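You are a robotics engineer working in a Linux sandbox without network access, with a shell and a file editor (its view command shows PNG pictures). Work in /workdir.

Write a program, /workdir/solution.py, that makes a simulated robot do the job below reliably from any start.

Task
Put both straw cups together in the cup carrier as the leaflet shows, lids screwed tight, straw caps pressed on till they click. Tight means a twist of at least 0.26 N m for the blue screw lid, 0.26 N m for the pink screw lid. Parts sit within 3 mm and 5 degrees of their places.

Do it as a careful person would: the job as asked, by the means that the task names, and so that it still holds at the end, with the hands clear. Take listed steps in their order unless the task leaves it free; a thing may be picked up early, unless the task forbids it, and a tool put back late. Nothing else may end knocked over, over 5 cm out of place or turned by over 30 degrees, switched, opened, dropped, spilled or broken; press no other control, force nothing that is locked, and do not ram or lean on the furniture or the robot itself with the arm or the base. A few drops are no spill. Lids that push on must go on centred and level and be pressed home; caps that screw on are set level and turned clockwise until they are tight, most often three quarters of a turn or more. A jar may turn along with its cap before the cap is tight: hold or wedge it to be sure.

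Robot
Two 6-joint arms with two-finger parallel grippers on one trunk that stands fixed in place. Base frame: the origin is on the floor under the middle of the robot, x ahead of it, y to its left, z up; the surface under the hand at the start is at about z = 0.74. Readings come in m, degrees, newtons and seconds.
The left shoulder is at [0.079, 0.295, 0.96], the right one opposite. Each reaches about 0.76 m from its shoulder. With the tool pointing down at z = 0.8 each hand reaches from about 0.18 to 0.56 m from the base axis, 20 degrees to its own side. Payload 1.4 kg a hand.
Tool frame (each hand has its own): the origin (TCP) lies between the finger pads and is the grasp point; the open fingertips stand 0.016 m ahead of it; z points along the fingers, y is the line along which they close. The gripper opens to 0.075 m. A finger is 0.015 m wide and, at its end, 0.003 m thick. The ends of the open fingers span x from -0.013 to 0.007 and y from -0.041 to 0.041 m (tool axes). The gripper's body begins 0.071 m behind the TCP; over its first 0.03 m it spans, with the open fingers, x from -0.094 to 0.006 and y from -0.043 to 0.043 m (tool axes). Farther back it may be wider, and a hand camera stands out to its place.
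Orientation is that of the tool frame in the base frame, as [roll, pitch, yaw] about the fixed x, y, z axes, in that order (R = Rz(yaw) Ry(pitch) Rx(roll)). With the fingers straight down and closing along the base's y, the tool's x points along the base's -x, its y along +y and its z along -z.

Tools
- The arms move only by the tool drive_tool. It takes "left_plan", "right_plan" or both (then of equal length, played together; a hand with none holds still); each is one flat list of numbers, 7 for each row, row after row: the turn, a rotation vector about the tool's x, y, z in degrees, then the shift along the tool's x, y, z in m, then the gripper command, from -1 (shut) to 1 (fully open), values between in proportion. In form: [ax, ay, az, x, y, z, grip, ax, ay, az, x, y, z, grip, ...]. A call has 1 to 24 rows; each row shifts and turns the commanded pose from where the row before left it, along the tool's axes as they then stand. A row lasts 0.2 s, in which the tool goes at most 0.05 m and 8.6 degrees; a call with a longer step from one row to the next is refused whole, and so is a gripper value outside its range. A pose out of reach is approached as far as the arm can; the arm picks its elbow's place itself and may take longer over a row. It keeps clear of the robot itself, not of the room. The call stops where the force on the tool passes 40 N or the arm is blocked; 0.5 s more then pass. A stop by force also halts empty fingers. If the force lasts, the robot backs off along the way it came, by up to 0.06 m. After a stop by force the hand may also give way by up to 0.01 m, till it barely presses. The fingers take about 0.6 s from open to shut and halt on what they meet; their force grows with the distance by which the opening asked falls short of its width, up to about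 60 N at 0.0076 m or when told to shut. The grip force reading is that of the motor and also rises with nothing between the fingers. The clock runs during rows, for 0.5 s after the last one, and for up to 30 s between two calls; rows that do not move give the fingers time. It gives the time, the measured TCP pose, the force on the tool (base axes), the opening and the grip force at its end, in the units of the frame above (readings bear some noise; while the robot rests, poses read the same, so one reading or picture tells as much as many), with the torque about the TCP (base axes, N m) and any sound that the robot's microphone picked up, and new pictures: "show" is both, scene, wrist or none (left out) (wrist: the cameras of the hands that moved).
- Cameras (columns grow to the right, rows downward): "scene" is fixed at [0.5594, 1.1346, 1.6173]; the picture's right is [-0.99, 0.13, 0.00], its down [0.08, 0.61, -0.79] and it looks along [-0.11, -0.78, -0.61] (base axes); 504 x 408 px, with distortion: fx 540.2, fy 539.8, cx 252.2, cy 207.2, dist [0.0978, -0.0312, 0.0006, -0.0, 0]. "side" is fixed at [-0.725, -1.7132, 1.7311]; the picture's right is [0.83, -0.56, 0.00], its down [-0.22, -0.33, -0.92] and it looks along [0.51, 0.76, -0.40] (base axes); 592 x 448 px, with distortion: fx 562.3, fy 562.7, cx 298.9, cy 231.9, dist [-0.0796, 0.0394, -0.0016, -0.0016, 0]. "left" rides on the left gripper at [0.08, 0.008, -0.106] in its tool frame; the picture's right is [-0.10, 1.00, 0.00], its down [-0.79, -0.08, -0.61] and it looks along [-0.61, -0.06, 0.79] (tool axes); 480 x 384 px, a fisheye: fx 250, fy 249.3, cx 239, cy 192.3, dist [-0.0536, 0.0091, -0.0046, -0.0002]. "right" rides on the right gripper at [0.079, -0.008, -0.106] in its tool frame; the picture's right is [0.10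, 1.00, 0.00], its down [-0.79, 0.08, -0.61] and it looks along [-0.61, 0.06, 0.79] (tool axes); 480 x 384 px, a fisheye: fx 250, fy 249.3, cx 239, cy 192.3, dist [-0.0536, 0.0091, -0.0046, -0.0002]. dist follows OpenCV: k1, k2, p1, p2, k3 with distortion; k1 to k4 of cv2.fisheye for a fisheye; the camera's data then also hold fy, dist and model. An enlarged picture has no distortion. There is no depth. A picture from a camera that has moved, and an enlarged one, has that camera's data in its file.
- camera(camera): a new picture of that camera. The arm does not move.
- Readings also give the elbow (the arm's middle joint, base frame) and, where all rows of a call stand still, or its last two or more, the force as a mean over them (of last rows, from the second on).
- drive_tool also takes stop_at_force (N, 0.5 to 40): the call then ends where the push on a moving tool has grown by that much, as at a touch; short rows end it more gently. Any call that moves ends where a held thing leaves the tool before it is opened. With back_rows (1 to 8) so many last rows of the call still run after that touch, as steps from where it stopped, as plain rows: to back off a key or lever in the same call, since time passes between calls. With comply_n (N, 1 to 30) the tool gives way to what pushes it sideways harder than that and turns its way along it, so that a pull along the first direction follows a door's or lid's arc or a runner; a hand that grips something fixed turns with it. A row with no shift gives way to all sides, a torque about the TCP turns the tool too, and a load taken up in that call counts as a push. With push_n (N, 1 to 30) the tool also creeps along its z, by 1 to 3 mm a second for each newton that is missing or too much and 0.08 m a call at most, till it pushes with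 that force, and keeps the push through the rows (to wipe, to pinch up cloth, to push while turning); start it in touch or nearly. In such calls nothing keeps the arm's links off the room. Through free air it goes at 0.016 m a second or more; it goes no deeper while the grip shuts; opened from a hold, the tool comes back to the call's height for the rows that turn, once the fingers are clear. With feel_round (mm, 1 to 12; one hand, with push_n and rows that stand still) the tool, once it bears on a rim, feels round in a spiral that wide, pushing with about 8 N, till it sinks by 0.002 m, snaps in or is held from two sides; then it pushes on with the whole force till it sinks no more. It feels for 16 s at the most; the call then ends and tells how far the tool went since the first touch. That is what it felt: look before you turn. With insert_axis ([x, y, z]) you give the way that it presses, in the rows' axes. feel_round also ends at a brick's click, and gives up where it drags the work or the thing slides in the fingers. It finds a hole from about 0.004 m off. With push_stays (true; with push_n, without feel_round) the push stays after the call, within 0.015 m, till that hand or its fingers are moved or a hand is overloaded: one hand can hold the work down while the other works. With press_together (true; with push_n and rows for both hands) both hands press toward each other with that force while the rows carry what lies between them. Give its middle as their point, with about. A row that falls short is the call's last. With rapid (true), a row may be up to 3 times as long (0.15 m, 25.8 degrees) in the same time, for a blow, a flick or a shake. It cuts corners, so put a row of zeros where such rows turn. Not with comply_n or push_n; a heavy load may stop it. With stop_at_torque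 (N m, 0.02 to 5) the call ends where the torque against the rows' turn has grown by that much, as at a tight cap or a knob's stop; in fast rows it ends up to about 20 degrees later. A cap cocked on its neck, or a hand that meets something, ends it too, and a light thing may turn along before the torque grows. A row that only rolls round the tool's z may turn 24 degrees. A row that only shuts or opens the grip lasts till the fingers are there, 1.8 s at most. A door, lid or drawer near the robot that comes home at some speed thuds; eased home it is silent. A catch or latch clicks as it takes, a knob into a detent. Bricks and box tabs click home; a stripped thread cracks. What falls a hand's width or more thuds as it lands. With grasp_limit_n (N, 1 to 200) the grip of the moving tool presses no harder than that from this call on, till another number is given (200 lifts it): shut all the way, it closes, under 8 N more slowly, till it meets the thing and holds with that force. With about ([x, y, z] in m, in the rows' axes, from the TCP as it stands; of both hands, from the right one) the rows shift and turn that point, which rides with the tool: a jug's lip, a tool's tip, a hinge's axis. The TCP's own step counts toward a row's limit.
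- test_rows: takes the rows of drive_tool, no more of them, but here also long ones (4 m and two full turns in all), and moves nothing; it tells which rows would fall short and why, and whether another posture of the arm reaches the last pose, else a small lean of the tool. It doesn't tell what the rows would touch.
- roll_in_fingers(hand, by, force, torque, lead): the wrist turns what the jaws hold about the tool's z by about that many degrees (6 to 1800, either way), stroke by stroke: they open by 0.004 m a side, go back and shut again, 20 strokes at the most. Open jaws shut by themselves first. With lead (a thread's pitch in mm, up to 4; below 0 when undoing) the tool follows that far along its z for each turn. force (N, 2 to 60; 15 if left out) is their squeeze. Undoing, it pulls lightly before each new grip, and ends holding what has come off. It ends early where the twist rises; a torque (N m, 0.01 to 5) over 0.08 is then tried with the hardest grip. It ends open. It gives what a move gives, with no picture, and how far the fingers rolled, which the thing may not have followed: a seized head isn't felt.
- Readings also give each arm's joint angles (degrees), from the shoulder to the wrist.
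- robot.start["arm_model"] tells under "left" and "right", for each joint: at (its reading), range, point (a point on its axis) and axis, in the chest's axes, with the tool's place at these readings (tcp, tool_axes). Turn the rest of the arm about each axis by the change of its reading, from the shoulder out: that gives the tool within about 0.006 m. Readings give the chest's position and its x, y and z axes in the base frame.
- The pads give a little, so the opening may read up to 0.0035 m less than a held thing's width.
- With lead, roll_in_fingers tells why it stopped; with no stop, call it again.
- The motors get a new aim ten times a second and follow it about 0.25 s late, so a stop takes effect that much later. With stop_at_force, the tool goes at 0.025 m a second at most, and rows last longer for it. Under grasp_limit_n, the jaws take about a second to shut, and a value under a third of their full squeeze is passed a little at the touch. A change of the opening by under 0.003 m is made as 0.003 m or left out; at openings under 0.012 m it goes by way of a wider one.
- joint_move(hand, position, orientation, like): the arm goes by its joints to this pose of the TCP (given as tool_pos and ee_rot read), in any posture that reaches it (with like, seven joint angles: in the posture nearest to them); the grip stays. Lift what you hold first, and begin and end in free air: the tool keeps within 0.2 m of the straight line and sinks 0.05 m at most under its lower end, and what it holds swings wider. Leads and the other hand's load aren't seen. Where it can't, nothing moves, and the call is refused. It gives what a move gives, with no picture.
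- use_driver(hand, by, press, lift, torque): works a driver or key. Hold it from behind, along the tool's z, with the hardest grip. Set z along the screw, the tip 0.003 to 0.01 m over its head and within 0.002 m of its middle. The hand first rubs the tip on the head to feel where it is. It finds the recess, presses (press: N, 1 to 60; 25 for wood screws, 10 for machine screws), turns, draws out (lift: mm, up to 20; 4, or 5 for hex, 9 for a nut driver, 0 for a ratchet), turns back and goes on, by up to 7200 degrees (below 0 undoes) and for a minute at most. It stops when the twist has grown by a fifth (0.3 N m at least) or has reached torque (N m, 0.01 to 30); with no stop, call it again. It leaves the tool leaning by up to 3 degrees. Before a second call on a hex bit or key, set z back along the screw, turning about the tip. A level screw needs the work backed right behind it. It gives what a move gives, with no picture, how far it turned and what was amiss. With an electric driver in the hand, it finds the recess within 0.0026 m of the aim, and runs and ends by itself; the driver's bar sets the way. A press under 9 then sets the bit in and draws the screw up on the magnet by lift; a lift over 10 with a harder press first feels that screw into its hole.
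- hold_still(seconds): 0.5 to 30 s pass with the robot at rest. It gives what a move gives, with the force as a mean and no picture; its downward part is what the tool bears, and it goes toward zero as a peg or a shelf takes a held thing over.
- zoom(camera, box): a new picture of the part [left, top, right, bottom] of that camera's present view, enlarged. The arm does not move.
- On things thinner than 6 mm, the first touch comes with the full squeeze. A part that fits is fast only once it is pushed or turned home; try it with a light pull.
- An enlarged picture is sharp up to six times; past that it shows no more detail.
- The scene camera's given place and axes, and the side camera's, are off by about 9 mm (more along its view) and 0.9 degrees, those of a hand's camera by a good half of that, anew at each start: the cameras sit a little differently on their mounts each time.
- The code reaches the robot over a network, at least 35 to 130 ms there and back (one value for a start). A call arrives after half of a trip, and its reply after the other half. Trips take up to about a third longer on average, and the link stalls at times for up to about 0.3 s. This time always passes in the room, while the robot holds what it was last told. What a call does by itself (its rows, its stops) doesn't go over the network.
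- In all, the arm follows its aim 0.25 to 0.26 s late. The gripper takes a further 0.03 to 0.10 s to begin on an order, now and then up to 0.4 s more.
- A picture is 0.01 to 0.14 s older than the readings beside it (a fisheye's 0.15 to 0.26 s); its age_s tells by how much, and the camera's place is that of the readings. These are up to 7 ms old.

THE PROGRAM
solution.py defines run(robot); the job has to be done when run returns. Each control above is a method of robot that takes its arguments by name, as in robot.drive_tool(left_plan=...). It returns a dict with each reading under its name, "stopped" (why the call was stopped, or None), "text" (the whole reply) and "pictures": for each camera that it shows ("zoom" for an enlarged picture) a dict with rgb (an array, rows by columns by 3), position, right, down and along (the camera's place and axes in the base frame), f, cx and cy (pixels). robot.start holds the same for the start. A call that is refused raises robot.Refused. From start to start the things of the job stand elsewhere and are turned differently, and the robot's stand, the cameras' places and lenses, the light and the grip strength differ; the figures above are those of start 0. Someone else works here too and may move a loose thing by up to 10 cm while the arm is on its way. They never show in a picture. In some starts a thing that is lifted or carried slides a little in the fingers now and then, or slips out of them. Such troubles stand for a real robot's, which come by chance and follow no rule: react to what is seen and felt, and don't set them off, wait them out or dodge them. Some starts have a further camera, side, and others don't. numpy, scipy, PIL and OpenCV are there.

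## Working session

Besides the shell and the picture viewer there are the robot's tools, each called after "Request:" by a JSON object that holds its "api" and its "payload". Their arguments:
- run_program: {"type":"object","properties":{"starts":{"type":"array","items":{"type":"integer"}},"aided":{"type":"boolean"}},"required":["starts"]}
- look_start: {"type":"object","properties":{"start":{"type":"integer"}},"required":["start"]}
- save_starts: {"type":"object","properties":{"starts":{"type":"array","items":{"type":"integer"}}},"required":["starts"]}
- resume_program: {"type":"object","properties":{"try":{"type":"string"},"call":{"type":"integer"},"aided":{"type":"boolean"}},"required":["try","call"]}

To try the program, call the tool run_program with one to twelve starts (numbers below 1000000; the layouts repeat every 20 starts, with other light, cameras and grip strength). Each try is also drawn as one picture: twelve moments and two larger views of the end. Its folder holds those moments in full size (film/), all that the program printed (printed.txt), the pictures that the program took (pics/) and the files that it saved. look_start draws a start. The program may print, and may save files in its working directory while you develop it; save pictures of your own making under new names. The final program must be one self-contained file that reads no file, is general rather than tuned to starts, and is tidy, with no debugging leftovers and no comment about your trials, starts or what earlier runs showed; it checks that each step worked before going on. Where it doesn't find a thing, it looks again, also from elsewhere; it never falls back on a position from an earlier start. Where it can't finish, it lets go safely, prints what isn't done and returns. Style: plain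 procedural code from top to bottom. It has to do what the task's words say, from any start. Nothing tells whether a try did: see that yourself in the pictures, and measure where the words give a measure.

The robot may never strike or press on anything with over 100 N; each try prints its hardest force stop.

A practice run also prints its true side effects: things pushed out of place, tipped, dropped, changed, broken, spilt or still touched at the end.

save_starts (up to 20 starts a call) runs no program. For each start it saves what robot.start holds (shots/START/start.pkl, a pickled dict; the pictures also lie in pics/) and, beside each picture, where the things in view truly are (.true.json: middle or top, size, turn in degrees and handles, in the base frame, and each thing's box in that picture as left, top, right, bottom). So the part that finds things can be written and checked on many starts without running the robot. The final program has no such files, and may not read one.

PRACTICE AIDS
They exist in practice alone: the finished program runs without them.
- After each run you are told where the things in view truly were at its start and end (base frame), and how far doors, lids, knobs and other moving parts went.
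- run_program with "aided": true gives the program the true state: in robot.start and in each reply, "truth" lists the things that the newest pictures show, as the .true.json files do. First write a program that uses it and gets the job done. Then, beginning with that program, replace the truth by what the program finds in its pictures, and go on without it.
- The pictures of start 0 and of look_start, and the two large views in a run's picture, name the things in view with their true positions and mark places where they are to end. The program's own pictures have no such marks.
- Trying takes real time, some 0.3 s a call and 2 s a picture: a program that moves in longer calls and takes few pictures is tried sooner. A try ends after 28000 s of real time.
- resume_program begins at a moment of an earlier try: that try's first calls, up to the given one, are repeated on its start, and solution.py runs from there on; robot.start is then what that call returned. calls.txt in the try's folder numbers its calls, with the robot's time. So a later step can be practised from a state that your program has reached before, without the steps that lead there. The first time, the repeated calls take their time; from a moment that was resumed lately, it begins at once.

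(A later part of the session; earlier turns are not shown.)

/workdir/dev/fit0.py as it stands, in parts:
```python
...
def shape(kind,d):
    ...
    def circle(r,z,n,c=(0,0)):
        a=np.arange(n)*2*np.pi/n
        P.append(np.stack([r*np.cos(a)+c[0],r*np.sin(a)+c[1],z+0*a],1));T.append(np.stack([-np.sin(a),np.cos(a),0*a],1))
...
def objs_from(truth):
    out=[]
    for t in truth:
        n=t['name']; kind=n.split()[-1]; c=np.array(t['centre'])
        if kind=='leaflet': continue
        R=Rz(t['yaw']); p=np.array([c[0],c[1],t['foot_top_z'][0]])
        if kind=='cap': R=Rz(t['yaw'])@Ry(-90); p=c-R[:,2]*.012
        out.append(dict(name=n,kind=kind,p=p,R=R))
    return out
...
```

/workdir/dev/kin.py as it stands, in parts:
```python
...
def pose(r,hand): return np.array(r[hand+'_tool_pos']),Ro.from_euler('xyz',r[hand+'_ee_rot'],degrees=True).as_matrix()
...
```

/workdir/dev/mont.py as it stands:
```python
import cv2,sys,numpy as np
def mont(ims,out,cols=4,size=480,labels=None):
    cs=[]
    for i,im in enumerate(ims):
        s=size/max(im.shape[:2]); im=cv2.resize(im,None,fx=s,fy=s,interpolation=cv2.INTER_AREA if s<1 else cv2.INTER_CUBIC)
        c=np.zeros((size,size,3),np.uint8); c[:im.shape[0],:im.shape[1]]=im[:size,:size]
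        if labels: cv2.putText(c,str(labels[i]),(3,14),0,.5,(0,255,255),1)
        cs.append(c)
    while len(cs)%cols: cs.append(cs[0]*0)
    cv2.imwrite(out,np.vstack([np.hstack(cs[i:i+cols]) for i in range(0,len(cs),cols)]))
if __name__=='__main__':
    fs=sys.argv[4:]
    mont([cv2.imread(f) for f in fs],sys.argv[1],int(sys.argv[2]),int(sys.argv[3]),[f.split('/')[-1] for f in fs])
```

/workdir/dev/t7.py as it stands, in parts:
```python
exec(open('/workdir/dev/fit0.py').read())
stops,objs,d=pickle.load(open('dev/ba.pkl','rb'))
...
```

View /workdir/v/z.png

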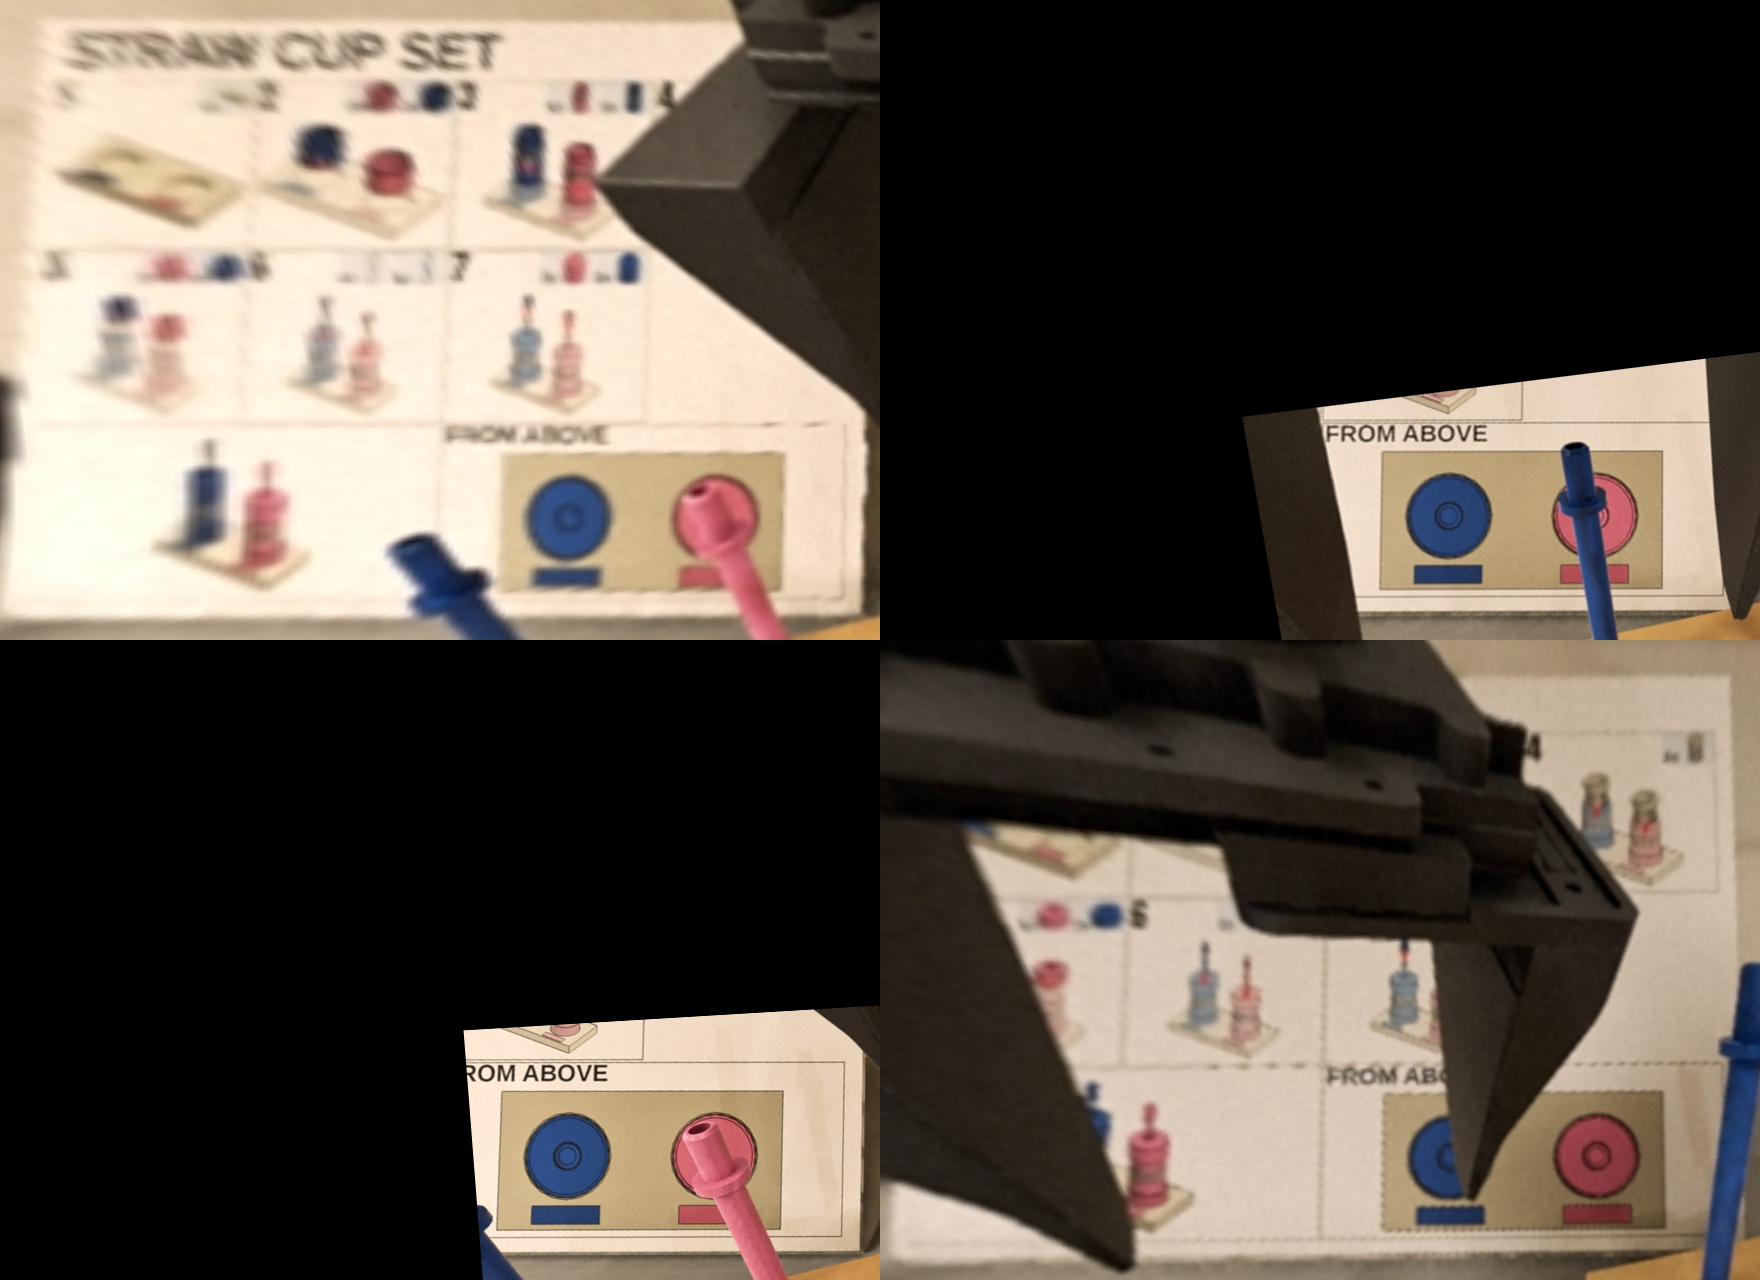

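```bash
cd /workdir; mkdir -p src; cat > src/a_base.py <<'E'
"""Put two straw cups together in their carrier.

The hand cameras find the parts by fitting their known outlines. The same fit tells where
each hand truly is, so the arms' errors are learnt on the way. Lengths are in metres (shape
tables in millimetres), angles in degrees unless a rotation vector holds them.
"""
import cv2
import numpy as np
from scipy.spatial.transform import Rotation

TABLE = 0.74
UP = np.array([0.0, 0.0, 1.0])
HANDS = ("left", "right")
COLOURS = ("blue", "pink")

things = {}
arms = {}
fixes = []


class Trouble(Exception):
    """A step did not work out."""


# ---------------------------------------------------------------- geometry

def rot(vector):
    return cv2.Rodrigues(np.asarray(vector, float))[0]


def rotvec(R):
    return Rotation.from_matrix(R).as_rotvec()


def about(axis, degrees):
    return rot(np.radians(degrees) * np.eye(3)["xyz".index(axis)])


def unit(v):
    return v / (np.linalg.norm(v, axis=-1, keepdims=True) + 1e-12)


def skew(v):
    return np.array([[0, -v[2], v[1]], [v[2], 0, -v[0]], [-v[1], v[0], 0]])


def angle(a, b):
    return np.degrees(np.arccos(np.clip(unit(a) @ unit(b), -1, 1)))


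def swing(a, b):
    """The shortest turn that takes direction a to direction b."""
    return rot(unit(np.cross(a, b)) * np.radians(angle(a, b)))


def compose(a, b):
    return a[0] + a[1] @ b[0], a[1] @ b[1]


def inverse(a):
    return -a[1].T @ a[0], a[1].T


def shifted(pose, by):
    return pose[0] + by, pose[1]


def twisted(pose, twist):
    return pose[0] + twist[3:], rot(twist[:3]) @ pose[1]


def twist_between(a, b):
    return np.r_[rotvec(b[1] @ a[1].T), b[0] - a[0]]


# ---------------------------------------------------------------- the arms' kinematics

SIDE = {"left": 1, "right": -1}
FINGERS_DOWN = np.diag([-1.0, 1.0, -1.0])
WRIST_TO_TCP = np.array([-0.044, 0.0, -0.1663])
JOINT_LOW = np.array([-140.0, -88, 2, -88, -88, -118])
JOINT_HIGH = np.array([140.0, 118, 175, 88, 88, 118])


def arm_base(hand):
    return np.array([0.06, 0.3 * SIDE[hand], 0.96])


def joints_read(reply, hand):
    """The six joint angles, with the signs that chain() uses for both arms."""
    q, s = reply[hand + "_joint angles"], SIDE[hand]
    return np.array([-s * q[0], q[1], q[3], q[4], s * (q[5] - 90), s * q[6]])


def chain(hand, q):
    """A point on each joint's axis, the axes, and the tool's pose."""
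    base = arm_base(hand)
    R1 = about("z", q[0])
    shoulder = base + 0.02 * R1[:, 0]
    elbow = shoulder + 0.264 * (R1 @ about("y", q[1]))[:, 2]
    forearm_end = elbow + R1 @ about("y", q[1] + q[2] - 90) @ [0.245, 0, 0.06]
    R4 = R1 @ about("y", q[1] + q[2] + q[3] - 180)
    wrist = forearm_end - 0.074 * R4[:, 2]
    R6 = R4 @ about("x", q[4]) @ about("z", q[5])
    points = np.array([base, shoulder, elbow, forearm_end, wrist, wrist])
    axes = np.array([UP, R1[:, 1], R1[:, 1], R1[:, 1], R4[:, 0], R6[:, 2]])
    return points, axes, (wrist + R6 @ WRIST_TO_TCP, R6 @ FINGERS_DOWN)


def tool_at(hand, q):
    return chain(hand, q)[2]


def jacobian(hand, q):
    points, axes, (tcp, _) = chain(hand, q)
    return np.vstack([axes.T, np.cross(axes, tcp - points).T])


def joints_for(hand, pose):
    """The joint angles for a tool pose; out of reach, the elbow's is beyond its range."""
    G = pose[1] @ FINGERS_DOWN
    w = pose[0] - G @ WRIST_TO_TCP - arm_base(hand)
    turn = np.degrees(np.arctan2(w[1], w[0]))
    M = about("z", -turn) @ G
    pitch = np.arctan2(M[0, 2], M[2, 2])
    lean, roll = -np.arcsin(np.clip(M[1, 2], -1, 1)), np.arctan2(M[1, 0], M[1, 1])
    out, up = np.hypot(w[0], w[1]) - 0.02 + 0.074 * np.sin(pitch), w[2] + 0.074 * np.cos(pitch)
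    span, upper, fore = np.hypot(out, up), 0.264, np.hypot(0.245, 0.06)
    bend = np.arccos(np.clip((span ** 2 - upper ** 2 - fore ** 2) / (2 * upper * fore), -1, 1))
    lift = np.arctan2(out, up) - np.arctan2(fore * np.sin(bend), upper + fore * np.cos(bend))
    lift, bend, pitch, lean, roll = np.degrees([lift, bend, pitch, lean, roll])
    elbow = bend + 13.76
    q = np.array([turn, lift, elbow, pitch - lift - elbow + 180, lean, roll])
    if span > upper + fore:
        q[2] = 1 - 1000 * (span - upper - fore)
    return q


def joint_room(q):
    """Degrees to the nearest joint limit; a nearly straight elbow counts as one."""
    return min((q - JOINT_LOW).min(), (JOINT_HIGH - q).min(), (q[2] - 24) / 2)


# ---------------------------------------------------------------- where the hands truly are
# The true pose differs from the read one by a twist. That twist is a Gaussian process over
# the postures: offsets and slow drifts of the joints, their play, and errors of the mounts.

JOINT_OFFSET = np.radians([1.0, 1.0, 1.2, 2.0, 2.0, 3.0])
JOINT_DRIFT = np.radians([0.3, 0.4, 0.4, 0.5, 0.5, 0.5])
JOINT_PLAY = np.radians([0.15, 0.12, 0.12, 0.2, 0.2, 0.25])
MOUNT_ERROR = np.r_[np.radians([0.7, 0.7, 0.7]), 0.003, 0.003, 0.003]
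TOOL_ERROR = np.r_[np.radians([0.7, 0.7, 0.7]), 0.001, 0.001, 0.001]
LOOSE_ERROR = np.r_[np.radians([0.3, 0.3, 0.3]), 0.001, 0.001, 0.001]
MAP_ERROR = np.r_[0, 0, np.radians(3), 0.02, 0.02, 0.005]


def posture(hand, q):
    """What the error process needs to know about a posture."""
    tcp, R = tool_at(hand, q)

    def lever(point):
        return np.block([[np.eye(3), np.zeros((3, 3))], [-skew(tcp - point), np.eye(3)]])

    J = jacobian(hand, q)
    fixed = np.hstack([J * JOINT_OFFSET, lever(arm_base(hand)) * MOUNT_ERROR,
                       np.kron(np.eye(2), R) * TOOL_ERROR])
    return dict(hand=hand, q=q, J=J, fixed=fixed, map=lever([0.45, 0, TABLE]) * MAP_ERROR,
                travel=arms[hand]["travel"] + abs(q - arms[hand]["q"]))


def covariance(rows, columns):
    def stack(postures, key):
        return np.array([p[key] for p in postures])

    def outer(key, weight=None):
        a, b = stack(rows, key), stack(columns, key)
        if weight is None:
            return np.einsum("aik,bjk->aibj", a, b)
        return np.einsum("aik,abk,bjk->aibj", a, weight, b)

    apart = stack(rows, "q")[:, None] - stack(columns, "q")
    near = np.exp(-0.5 * ((apart / 45) ** 2).sum(2))
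    moved = abs(stack(rows, "travel")[:, None] - stack(columns, "travel"))
    joints = near[..., None] * JOINT_DRIFT ** 2 + np.exp(-moved / 6) * JOINT_PLAY ** 2
    own = outer("fixed") + outer("J", joints) + np.einsum("ab,ij->aibj", near, np.diag(LOOSE_ERROR ** 2))
    same = stack(rows, "hand")[:, None] == stack(columns, "hand")
    return (own * same[:, None, :, None] + outer("map")).reshape(6 * len(rows), -1)


def learn(hand, q, information, evidence):
    """Take in what a picture told about the twist at these joint angles."""
    fixes.append(dict(posture(hand, q), information=information, evidence=evidence))
    del fixes[:-80]
    n = len(fixes)
    known = np.zeros((6 * n, 6 * n))
    for i, fix in enumerate(fixes):
        known[6 * i:6 * i + 6, 6 * i:6 * i + 6] = fix["information"]
    gain = np.linalg.inv(np.eye(6 * n) + known @ covariance(fixes, fixes))
    arms["weights"] = gain @ np.concatenate([fix["evidence"] for fix in fixes])
    arms["certainty"] = gain @ known


def error_at(hand, q):
    """The expected twist from the read pose to the true one, and its covariance."""
    here = [posture(hand, q)]
    prior = covariance(here, here)
    if not fixes:
        return np.zeros(6), prior
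    link = covariance(here, fixes)
    return link @ arms["weights"], prior - link @ arms["certainty"] @ link.T


def true_pose(hand, q=None):
    q = arms[hand]["q"] if q is None else q
    return twisted(tool_at(hand, q), error_at(hand, q)[0])


def true_joints(hand, pose):
    """The joint readings at which the tool truly has this pose."""
    q = joints_for(hand, pose)
    for _ in range(2):
        q = joints_for(hand, twisted(pose, -error_at(hand, q)[0]))
    return q


E
cat > src/b_vision.py <<'E'
# ---------------------------------------------------------------- shapes (mm)
# Round parts: the outer profile as (radius, height), from the bottom up, and rings marked on
# them as (radius, height, face, which side is the brighter or coloured one).

PROFILE = {
    "bumper": [(28.5, 0), (29.4, 1), (29.4, 32)],
    "cup": [(24, 0), (26, 2), (26, 82), (24, 82), (24, 94)],
    "basket": [(18.8, 0), (18.8, 69), (23.2, 69), (23.2, 79)],
    "lid": [(28.8, 0), (28.8, 23), (27.3, 24.5), (8, 24.5), (8, 30)],
    "straw": [(4, 0), (4, 112), (7, 112), (7, 115), (4, 115), (4, 129.2), (3.3, 130)],
    "cap": [(9, 0), (9, 19.5), (6, 24)],
}
RINGS = {
    "bumper": [(26.6, 32, "top", 1)],
    "cup": [(20.6, 94, "top", 1)],
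    "basket": [(17, 79, "top", 1)],
    "lid": [(5, 30, "top", 1)],
    "straw": [],
    "cap": [(4.5, 0, "bottom", 1)],
}
STRIPES = (47, 50.5, 54, 57.5, 61, 64.5)
CARRIER = (100, 49, 16.6)
POCKET = (52, 3, 30.5)
LABEL = (24, -44.7, -32)
STAND = (60, 30, 40)
LEAFLET = (210, 300, 30)
LEAFLET_DISC = (64, 137.5, 52, 21)
CHANNEL = {"blue": 0, "pink": 1, "white": 2, "wood": 3}

# A finger, as (x, y beyond half the opening, z) in the tool frame.
FINGER_EDGE = [(6.4, 7.7, -14.3), (5.0, 3.3, 14.9), (3.9, 1.0, 15.9), (-6.0, 0.9, 15.2), (-30.0, 2.0, -20.0)]
FINGER_BASE = [(4, 4, -56), (6, 42, -66), (6, 7, -70), (-60, 5, -62), (-60, 42, -66)]
CAMERA_AT = np.array([0.0795, 0.0078, -0.1055])

edge_cache = {}


def ring(radius, height, middle=(0, 0)):
    """Points on a level circle, and the radial directions there."""
    turn = np.linspace(0, 2 * np.pi, int(max(28, 2.2 * radius)), endpoint=False)
    radial = np.c_[np.cos(turn), np.sin(turn), 0 * turn]
    return radius * radial + [*middle, height], radial


def samples(points, along, inward, channel, face, other=None, fine=False):
    """Edge samples. With two faces they count where the outline runs, else where the face shows."""
    columns = [points, along, inward, face, face if other is None else other]
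    flags = [channel, other is not None, fine]
    return np.hstack([np.broadcast_to(c, points.shape) for c in columns] + [np.tile(flags, (len(points), 1))])


def rectangle(x0, x1, y0, y1, height, channel, spacing, sign=1):
    corners = np.array([(x0, y0, height), (x1, y0, height), (x1, y1, height), (x0, y1, height)], float)
    sides = []
    for a, b in zip(corners, np.roll(corners, -1, 0)):
        count = int(max(3, np.linalg.norm(b - a) / spacing))
        points = a + np.outer((np.arange(count) + 0.5) / count, b - a)
        sides.append(samples(points, unit(b - a), sign * np.cross(UP, unit(b - a)), channel, UP))
    return sides


def fixed_edges(kind, colour):
    """The edges of a thing that stay in place whichever way it is seen."""
    channel, light, edges = CHANNEL[colour], CHANNEL["white"], []
    if kind == "carrier":
        x, y, top = CARRIER
        edges += rectangle(-x, x, -y, y, top, light, 5)
        for name, middle in zip(COLOURS, (-POCKET[0], POCKET[0])):
            points, radial = ring(POCKET[2], top, (middle, POCKET[1]))
            edges.append(samples(points, np.cross(UP, radial), radial, light, UP, fine=True))
            edges += rectangle(middle - LABEL[0], middle + LABEL[0], *LABEL[1:], top, CHANNEL[name], 3)
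    elif kind == "stand":
        x, y, top = STAND
        for side in rectangle(-x, x, -y, y, top, channel, 4):
            edges.append(samples(side[:, :3], side[:, 3:6], side[:, 6:9] - UP, channel, UP, -side[:, 6:9]))
    elif kind == "leaflet":
        for name, middle in zip(COLOURS, LEAFLET_DISC):
            points, radial = ring(LEAFLET_DISC[3], 0, (middle, LEAFLET_DISC[2]))
            edges.append(samples(points, np.cross(UP, radial), -radial, CHANNEL[name], UP))
            edges += rectangle(middle - 17, middle + 17, 18.5, 27.5, 0, CHANNEL[name], 4)
        edges += rectangle(30, 171.5, 15.5, 84.5, 0, light, 5, sign=-1)
    else:
        corners = np.array([(0, 0)] + PROFILE[kind] + [(0, PROFILE[kind][-1][1])], float)
        runs = unit(np.diff(corners, axis=0))
        for (radius, height), before, after in zip(corners[1:-1], runs[:-1], runs[1:]):
            if before[0] * after[1] - before[1] * after[0] > 0:
                points, radial = ring(radius, height)
                a, b = (run[1] * radial - run[0] * UP for run in (before, after))
                edges.append(samples(points, np.cross(UP, radial), -a - b, channel, a, b))
        for radius, height, face, sign in RINGS[kind]:
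            points, radial = ring(radius, height)
            edges.append(samples(points, np.cross(UP, radial), sign * radial, light, UP if face == "top" else -UP))
        for i, height in enumerate(STRIPES if kind == "cup" else ()):
            points, radial = ring(PROFILE["cup"][1][0], height)
            edges.append(samples(points, np.cross(UP, radial), UP if i % 2 else -UP, channel, radial, fine=True)[::2])
    return np.vstack(edges)


def edges_of(thing, eye):
    """A thing's edges as seen from a point: places, directions, inward vectors, channels, fineness."""
    kind, (p, R) = thing["kind"], thing["pose"]
    key = kind, thing["colour"]
    if key not in edge_cache:
        edge_cache[key] = fixed_edges(*key)
    edges, eye = edge_cache[key], 1000 * R.T @ (eye - p)
    view = unit(eye - edges[:, :3])
    a, b = (view * edges[:, 9:12]).sum(1), (view * edges[:, 12:15]).sum(1)
    edges = [edges[np.where(edges[:, 16] > 0, a * b < 0, a > 0.2)]]
    profile = PROFILE.get(kind, [])
    for (radius, low), (radius_above, high) in zip(profile, profile[1:]):
        if radius == radius_above and np.hypot(*eye[:2]) > 1.3 * radius:
            count = int(max(3, min(high - low, 60) / 2.5))
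            heights = low + (high - low) * (np.arange(count) + 0.5) / count
            for sign in (-1, 1):
                turn = np.arctan2(eye[1], eye[0]) + sign * np.arccos(radius / np.hypot(*eye[:2]))
                radial = np.array([np.cos(turn), np.sin(turn), 0])
                edges.append(samples(radius * radial + np.outer(heights, UP), UP, -radial,
                                     CHANNEL[thing["colour"]], radial))
    edges = np.vstack(edges)
    return (p + edges[:, :3] @ R.T / 1000, edges[:, 3:6] @ R.T, edges[:, 6:9] @ R.T,
            edges[:, 15].astype(int), edges[:, 17] > 0)


def solids(kind):
    """A thing as cylinders (radius, low, high) or as one box (low corner, high corner)."""
    if kind in PROFILE:
        profile = PROFILE[kind]
        return [((r0 + r1) / 2000, z0 / 1000, z1 / 1000)
                for (r0, z0), (r1, z1) in zip(profile, profile[1:]) if z1 > z0]
    if kind == "leaflet":
        return [(np.array([-LEAFLET[0], 0, -6]) / 1000, np.array([LEAFLET[0], LEAFLET[1], 0]) / 1000)]
    size = np.array(CARRIER if kind == "carrier" else STAND) / 1000
    return [(size * [-1, -1, 0], size)]


def hidden(points, eye, among):
    """Which points have one of these things between them and the eye."""
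    covered, skin = np.zeros(len(points), bool), 0.0005
    for thing in among:
        p, R = thing["pose"]
        start, ray = (points - p) @ R, (eye - points) @ R + 1e-9
        for solid in solids(thing["kind"]):
            if len(solid) == 2:
                a, b = (solid[0] + skin - start) / ray, (solid[1] - skin - start) / ray
                enter, leave = np.minimum(a, b).max(1), np.maximum(a, b).min(1)
            else:
                radius, low, high = solid
                a, b = (low + skin / 2 - start[:, 2]) / ray[:, 2], (high - skin / 2 - start[:, 2]) / ray[:, 2]
                run = (ray[:, :2] ** 2).sum(1)
                middle = -(start[:, :2] * ray[:, :2]).sum(1) / run
                half = middle ** 2 - ((start[:, :2] ** 2).sum(1) - (radius - skin) ** 2) / run
                half = np.sqrt(np.maximum(half, 0))
                enter = np.maximum(np.minimum(a, b), middle - half)
                leave = np.minimum(np.maximum(a, b), middle + half)
            covered |= np.minimum(leave, 1) > np.maximum(enter, 0) + 1e-6
    return covered


# ---------------------------------------------------------------- pictures

def nominal_mount(hand):
    s = SIDE[hand]
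    return CAMERA_AT * [1, s, 1], about("z", 90 + 5.6 * s) @ about("x", -37.74)


def project(picture, points):
    """Pixels of points given in the camera's frame."""
    x, y, z = points.T
    if picture.get("model") == "fisheye":
        off = np.hypot(x, y) + 1e-12
        turn = np.minimum(np.arctan2(off, z), 1.6)
        scale = turn * np.polyval([*picture["dist"][::-1], 1], turn ** 2) / off
    else:
        scale = 1 / np.maximum(z, 1e-3)
    return np.c_[picture["f"] * x * scale + picture["cx"], picture.get("fy", picture["f"]) * y * scale + picture["cy"]]


def pixels(picture, camera, points):
    return project(picture, (np.atleast_2d(points) - camera[0]) @ camera[1])


def on_level(picture, camera, pixel, height):
    """Where the ray through a pixel of a fisheye picture meets a level plane."""
    x, y = (pixel[0] - picture["cx"]) / picture["f"], (pixel[1] - picture["cy"]) / picture["fy"]
    turn = off = np.hypot(x, y) + 1e-9
    for _ in range(8):
        turn = off / np.polyval([*picture["dist"][::-1], 1], turn ** 2)
    ray = camera[1] @ [np.sin(turn) * x / off, np.sin(turn) * y / off, np.cos(turn)]
    return camera[0] + ray * (height - camera[0][2]) / min(ray[2], -1e-3)


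def finger_points(outline, gap, side):
    return (np.array(outline) + [0, 500 * gap, 0]) * [1, side, 1] / 1000


def free_pixels(picture, mount, gap):
    """Where a picture shows neither the hand's own gripper nor the lens's dark corners."""
    height, width = picture["rgb"].shape[:2]
    free = np.full((height, width), 255, np.uint8)
    if picture.get("model") == "fisheye":
        v, u = np.mgrid[:height, :width]
        free[np.hypot(u - picture["cx"], v - picture["cy"]) > 236] = 0
    body = np.array([(x, y, z) for x in (0.008, -0.09) for y in (-0.05, 0, 0.05) for z in (-0.068, -0.13)])
    parts = [body]
    for side in (-1, 1):
        edge, base = finger_points(FINGER_EDGE, gap, side), finger_points(FINGER_BASE, gap, side)
        parts += [edge, np.vstack([edge[[0, 3, 4]], base])]
    for part in parts:
        part = (part[:, None] + np.linspace(0, 1, 5)[:, None, None, None] * (part - part[:, None])).reshape(-1, 3)
        hull = cv2.convexHull(np.clip(pixels(picture, mount, part), -8000, 8000).astype(np.int32))
        cv2.fillConvexPoly(free, hull, 0)
    margin = 2 * int(1.5 + picture["f"] / 200) + 1
    return cv2.erode(free, np.ones((margin, margin), np.uint8), borderValue=0) > 0


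def prepare(picture, hand, gap):
    """A picture with even colours and a mask of the pixels that show the room."""
    arm = arms[hand]
    image = cv2.GaussianBlur(picture["rgb"].astype(np.float32), (0, 0), 0.7 if picture["f"] < 400 else 1.1)
    return dict(picture, image=image * arm["balance"], free=free_pixels(picture, arm["mount"], gap))


def tones(rgb):
    """How blue, how pink, how bright and how wood-coloured pixels are; a part's edge steps by about 1."""
    r, g, b = np.moveaxis(rgb, -1, 0)
    total = r + g + b + 30
    return np.stack([np.clip((b - r) / total / 0.25, 0, 1),
                     np.clip((r - g + np.minimum(b - g, 0)) / total / 0.09, 0, 1),
                     np.log(r + g + 20) / 0.22,
                     np.clip((g - b) / total / 0.08, 0, 1)], -1)


def find_edges(picture, at, inward, channel, reach):
    """Along each line across an expected edge, the offset of the best step of the right kind."""
    offsets = np.arange(-np.ceil(reach) - 3, np.ceil(reach) + 3.1, 0.5)
    line = (at[:, None] + inward[:, None] * offsets[:, None]).astype(np.float32)
    rgb = cv2.remap(picture["image"], line[..., 0], line[..., 1], cv2.INTER_LINEAR, borderMode=cv2.BORDER_REPLICATE)
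    free = cv2.remap(picture["free"].view(np.uint8), line[..., 0], line[..., 1], cv2.INTER_NEAREST)[:, 4:-4] > 0
    row = np.arange(len(at))
    tone = tones(rgb)[row, :, channel]
    step = np.clip(tone[:, 8:] - tone[:, :-8], 0, 1.5)
    slope = ((rgb[:, 5:-3] - rgb[:, 3:-5]) * unit(rgb[:, 8:] - rgb[:, :-8])).sum(2)
    offsets, peak = offsets[4:-4], np.zeros(step.shape, bool)
    peak[:, 1:-1] = (slope[:, 1:-1] >= slope[:, :-2]) & (slope[:, 1:-1] > np.maximum(slope[:, 2:], 1.5))
    score = peak * free * (step > 0.3) * step * np.exp(-0.5 * (offsets / reach) ** 2)
    best = np.clip(score.argmax(1), 1, len(offsets) - 2)
    before, top, after = (slope[row, best + k] for k in (-1, 0, 1))
    offset = offsets[best] + 0.25 * np.clip((before - after) / np.minimum(before - 2 * top + after, -1e-6), -1, 1)
    return offset, np.minimum(step[row, best], 1) * (score[row, best] > 0)


def measure(picture, camera, edges, reach):
    """Match edges in a picture: which are in view, their offsets and strengths, and d(offset)/d(point)."""
    points, along, inward, channel = edges
    at = pixels(picture, camera, points)
    height, width = picture["free"].shape
    u, v = np.round(at).astype(int).T
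    seen = picture["free"][np.clip(v, 0, height - 1), np.clip(u, 0, width - 1)]
    seen &= (points - camera[0]) @ camera[1][:, 2] > 0.02
    if not seen.any():
        return seen, np.zeros(0), np.zeros(0), np.zeros((0, 3))
    at = at[seen]
    slopes = np.stack([pixels(picture, camera, points[seen] + d) - at for d in 1e-5 * np.eye(3)], 2) / 1e-5
    tangent = unit(np.einsum("nij,nj->ni", slopes, along[seen]))
    normal = np.c_[tangent[:, 1], -tangent[:, 0]]
    normal *= np.where(np.einsum("ni,nij,nj->n", normal, slopes, inward[seen]) < 0, -1, 1)[:, None]
    offset, strength = find_edges(picture, at, normal, channel[seen], reach)
    return seen, offset, strength, np.einsum("ni,nij->nj", normal, slopes)


def narrowing(widest):
    return [reach for reach in (22, 16, 12, 9, 7, 5, 4, 3, 2.5) if reach <= widest] + [2, 2]


def fit(pictures, tool, doubt, mount, items, widest, blockers=()):
    """Fit the tool's pose and the things' poses to the pictures taken from one place.

    doubt is the covariance of the tool's twist. Each item is a thing with a covariance of its
    own under "doubt"; a "held" one moves with the tool. The items' poses are changed in place
    and they get "shown" (edge samples in view) and "support" (the share of them that fit).
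    Returns the tool's pose and the information that the pictures gave about its twist.
    """
    size = 6 + 6 * len(items)
    prior = np.zeros((size, size))
    for i, block in enumerate([doubt] + [item["doubt"] for item in items]):
        prior[6 * i:6 * i + 6, 6 * i:6 * i + 6] = np.linalg.inv(block + 1e-12 * np.eye(6))
    total = np.zeros(size)
    for reach in narrowing(widest):
        camera = compose(tool, mount)
        parts = [edges_of(item, camera[0]) for item in items]
        owner = np.concatenate([np.full(len(part[0]), i) for i, part in enumerate(parts)])
        *edges, fine = (np.concatenate(column) for column in zip(*parts))
        use = ~hidden(edges[0], camera[0], [*items, *blockers]) & (~fine | (reach <= 3))
        edges, owner = [column[use] for column in edges], owner[use]
        pivots = np.array([item["pose"][0] + item["pose"][1][:, 2] * item.get("pivot", 0) for item in items])
        riding = np.array([item.get("held", False) for item in items])
        found = []
        for picture in pictures:
            zoom = max(1, picture["f"] / 250) ** (0.9 if reach > 3 else 0.6)
            seen, offset, strength, slope = measure(picture, camera, edges, reach * zoom)
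            found.append((edges[0][seen], owner[seen], offset / zoom, strength, slope / zoom))
        points, owner, offset, strength, slope = (np.concatenate(column) for column in zip(*found))
        J = np.zeros((len(points), size))
        J[:, :6] = -np.c_[np.cross(points - tool[0], slope), slope] * ~riding[owner, None]
        J[np.arange(len(points))[:, None], 6 + 6 * owner[:, None] + np.arange(6)] = np.c_[
            np.cross(points - pivots[owner], slope), slope]
        shown = np.bincount(owner, minlength=len(items))
        noise = (0.2 + 0.04 * reach) ** 2 + (0.0001 * np.linalg.norm(slope, axis=1)) ** 2
        weight = strength / noise / np.maximum(1, shown[owner] / 30)
        step = np.zeros(size)
        for width in (1, 0.6, 0.4, 0.3, 0.3):
            robust = weight / (1 + ((offset - J @ step) / (width * reach)) ** 2) ** 2
            information = J.T @ (J * robust[:, None])
            step = np.linalg.solve(information + prior, J.T @ (robust * offset) - prior @ total)
        total += step
        before, tool = tool, twisted(tool, step[:6])
        fits = (strength > 0) & (abs(offset - J @ step) < 1.0)
        for i, item in enumerate(items):
            turn, shift = rot(step[6 * i + 6:6 * i + 9]), step[6 * i + 9:6 * i + 12]
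            item["pose"] = pivots[i] + shift + turn @ (item["pose"][0] - pivots[i]), turn @ item["pose"][1]
            if riding[i]:
                item["pose"] = compose(tool, compose(inverse(before), item["pose"]))
            item["shown"], item["support"] = shown[i], fits[owner == i].sum() / max(1, shown[i])
    after = np.linalg.inv(information + prior)
    for i, item in enumerate(items):
        item["doubt_after"] = after[6 * i + 6:6 * i + 12, 6 * i + 6:6 * i + 12]
    return tool, np.linalg.inv(after[:6, :6]) - prior[:6, :6]


def finger_edges(gap):
    rows = []
    for side in (-1, 1):
        corners = finger_points(FINGER_EDGE, gap, side)
        inside = corners[[0, 1, 3, 4]].mean(0)
        for a, b, count in zip(corners, corners[1:], (24, 6, 10, 24)):
            points = a + np.outer((np.arange(count) + 0.5) / count, b - a)
            rows.append(np.c_[points, np.tile(unit(b - a), (count, 1)), points - inside])
    rows = np.vstack(rows)
    return rows[:, :3], rows[:, 3:6], rows[:, 6:], np.full(len(rows), CHANNEL["white"])


def calibrate_camera(hand, pictures, gap):
    """Find the camera's colour cast, and its true place on the hand from the open fingers."""
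    mount = nominal_mount(hand)
    free = free_pixels(pictures[0], mount, gap)
    free[170:] = False
    grey = np.median(np.concatenate([picture["rgb"][free] for picture in pictures]), axis=0)
    arms[hand]["balance"] = (grey.mean() / grey).astype(np.float32)
    brightest = np.max([picture["rgb"] for picture in pictures], axis=0).astype(np.float32)
    image = cv2.GaussianBlur(np.minimum(brightest, 0.8 * grey.mean()), (0, 0), 0.7)
    picture = dict(pictures[0], image=image, free=np.ones(free.shape, bool))
    for reach in narrowing(16):
        _, offset, strength, slope = measure(picture, mount, finger_edges(gap), reach)
        step = np.zeros(3)
        for width in (1, 0.6, 0.4, 0.3):
            weight = strength / (1 + ((offset + slope @ step) / (width * reach)) ** 2)
            step = np.linalg.solve(slope.T @ (slope * weight[:, None]) + 1e4 * np.eye(3), -slope.T @ (weight * offset))
        mount = shifted(mount, step)
    arms[hand]["mount"] = mount
    return np.mean((strength > 0) & (abs(offset) < 1))


E
cat > dev/load.py <<'E'
import sys,glob,pickle,json,time
sys.path.insert(0,'/workdir/dev')
for _f in sorted(glob.glob('/workdir/src/*.py')): exec(compile(open(_f).read(),_f,'exec'))
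from mont import mont
np.set_printoptions(precision=3,suppress=True,linewidth=170)
def init_arms(r):
    fixes.clear();things.clear()
    for h in HANDS: arms[h]=dict(q=joints_read(r,h),travel=np.zeros(6),mount=nominal_mount(h),balance=np.ones(3,np.float32),holds=None,gap=.075)
def truth_of(start):
    seen={}
    for f in glob.glob(f'/workdir/shots/{start%20}/pics/*.true.json'):
        for t in json.load(open(f))['things']: seen[(t['name'],tuple(t['centre']))]=t
    return from_truth([seen[k] for k in sorted(seen)])
def from_truth(truth):
    out={}
    for t in truth:
        n=t['name']; kind=n.split()[-1]; c=np.array(t['centre'])
        col=n.split()[0] if n[:4] in COLOURS else 'wood' if kind=='stand' else 'white'
        R=about('z',t['yaw']); p=np.array([c[0],c[1],t['foot_top_z'][0]])
        if kind=='cap' and t['tilt']>45: R=R@about('y',-90); p=c-R[:,2]*.012
        if kind=='leaflet': p=p+R@[0,-.0965,0]; R=R@about('x',60)
        name=f'{col} {kind}' if col in COLOURS else kind
        if kind=='basket': name='basket 2' if 'basket 1' in out else 'basket 1'
        out[name]=dict(kind=kind,colour=col,pose=(p,R))
    return out
def draw(pic,camera,items,sc=2):
    im=cv2.resize(pic['rgb'][:,:,::-1],None,fx=sc,fy=sc,interpolation=cv2.INTER_CUBIC)
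    if 'free' in pic:
        cs,_=cv2.findContours(cv2.resize(pic['free'].view(np.uint8),None,fx=sc,fy=sc,interpolation=0),cv2.RETR_LIST,cv2.CHAIN_APPROX_NONE); cv2.drawContours(im,cs,-1,(0,0,255),1)
    for o in items:
        W=edges_of(o,camera[0])[0]; ok=~hidden(W,camera[0],items)&((W-camera[0])@camera[1][:,2]>.02)
        for u in pixels(pic,camera,W[ok]):
            if abs(u).max()<5000: cv2.circle(im,tuple(np.round(((u+.5)*sc-.5)*16).astype(int)),14,(0,255,255) if o.get('held') else (0,255,0),-1,cv2.LINE_AA,4)
    return im
E
cat > dev/t8.py <<'E'
exec(open('/workdir/dev/load.py').read())
S=[pickle.load(open(f'shots/{i}/start.pkl','rb')) for i in range(20)]
init_arms(S[0])
for h in HANDS:
    print(abs(nominal_mount(h)[1]-tool_at(h,arms[h]['q'])[1].T@np.array([S[0]['pictures'][h][k] for k in('right','down','along')]).T).max(), joints_for(h,tool_at(h,arms[h]['q']))-arms[h]['q'])
ims=[];off=[]
for s in S:
    for h in HANDS:
        pic=s['pictures'][h]; sup=calibrate_camera(h,[pic],.075); d=(arms[h]['mount'][0]-nominal_mount(h)[0])*1000; off.append(np.r_[d,sup])
        pp=prepare(pic,h,.075); im=draw(pp,arms[h]['mount'],[],3)
        for u in pixels(pic,arms[h]['mount'],finger_edges(.075)[0]): cv2.circle(im,tuple(np.round((u+.5)*3-.5).astype(int)),1,(0,255,0),-1)
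        ims.append(im[300:,150:1300])
off=np.array(off);print(off);print(off[::2].mean(0),off[1::2].mean(0),off.std(0))
mont(ims[:4],'v/z.png',2,900)
E
python3 dev/t8.py
```

```text
0.0017554282859796044 [ 0.    -0.    -0.001  0.001  0.    -0.   ]
0.0011782873457868474 [-0.    -0.    -0.001  0.001  0.     0.   ]
[[  3.305  -0.475  -4.96    0.57 ]
 [  2.406   4.119  -1.902   0.742]
 [ -5.925   1.288   2.293   0.578]
 [ -0.164  -0.4    -4.011   0.734]
 [  6.254  -1.887  -5.674   0.57 ]
 [  3.161  -0.129  -2.985   0.758]
 [  1.99   -1.59    0.743   0.695]
 [  0.17   -5.669  -3.983   0.766]
 [ -0.591   4.913  -9.127   0.727]
 [ 13.768  -5.901 -19.459   0.289]
 [  2.718  -0.085  -1.662   0.664]
 [ -2.949  -0.151  -5.068   0.766]
 [ -7.721  -1.958  -3.03    0.75 ]
 [  3.675  -1.072  -9.423   0.758]
 [ -0.905   0.088  -1.275   0.68 ]
 [  6.884  -3.234 -11.408   0.742]
 [ -8.228  -0.063   6.485   0.758]
 [  0.003   2.543  -4.854   0.719]
 [ -3.155  -0.651  -0.46    0.695]
 [  4.356  -0.935  -2.9     0.617]
 [  4.013   1.143  -9.594   0.648]
 [  2.823   0.335   0.128   0.758]
 [ -8.162  -5.92   -3.483   0.703]
 [ -0.72    2.931  -2.53    0.641]
 [ -6.424   2.858   0.873   0.656]
 [  2.21   -2.418  -9.343   0.758]
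 [  1.426  -6.229  -5.422   0.688]
 [  0.572  -2.494  -9.195   0.672]
 [ -2.256  -1.535  -6.97    0.664]
 [  2.667   5.661   1.869   0.727]
 [  1.425   0.648  -9.282   0.555]
 [  9.179   0.485 -15.251   0.43 ]
 [ -2.507   0.834  -5.947   0.656]
 [  2.588  -2.484   4.68    0.703]
 [  3.267  -1.685  -3.281   0.711]
 [ -1.203   4.529   1.171   0.633]
 [  3.306   1.88  -12.438   0.68 ]
 [  0.603  -5.177 -11.575   0.734]
 [ -3.877  -1.858  -3.406   0.633]
 [ -2.586  -1.95    2.424   0.711]]
[-1.102 -0.514 -3.781  0.664] [ 2.372 -0.571 -5.181  0.683] [4.497 2.892 5.379 0.093]
```

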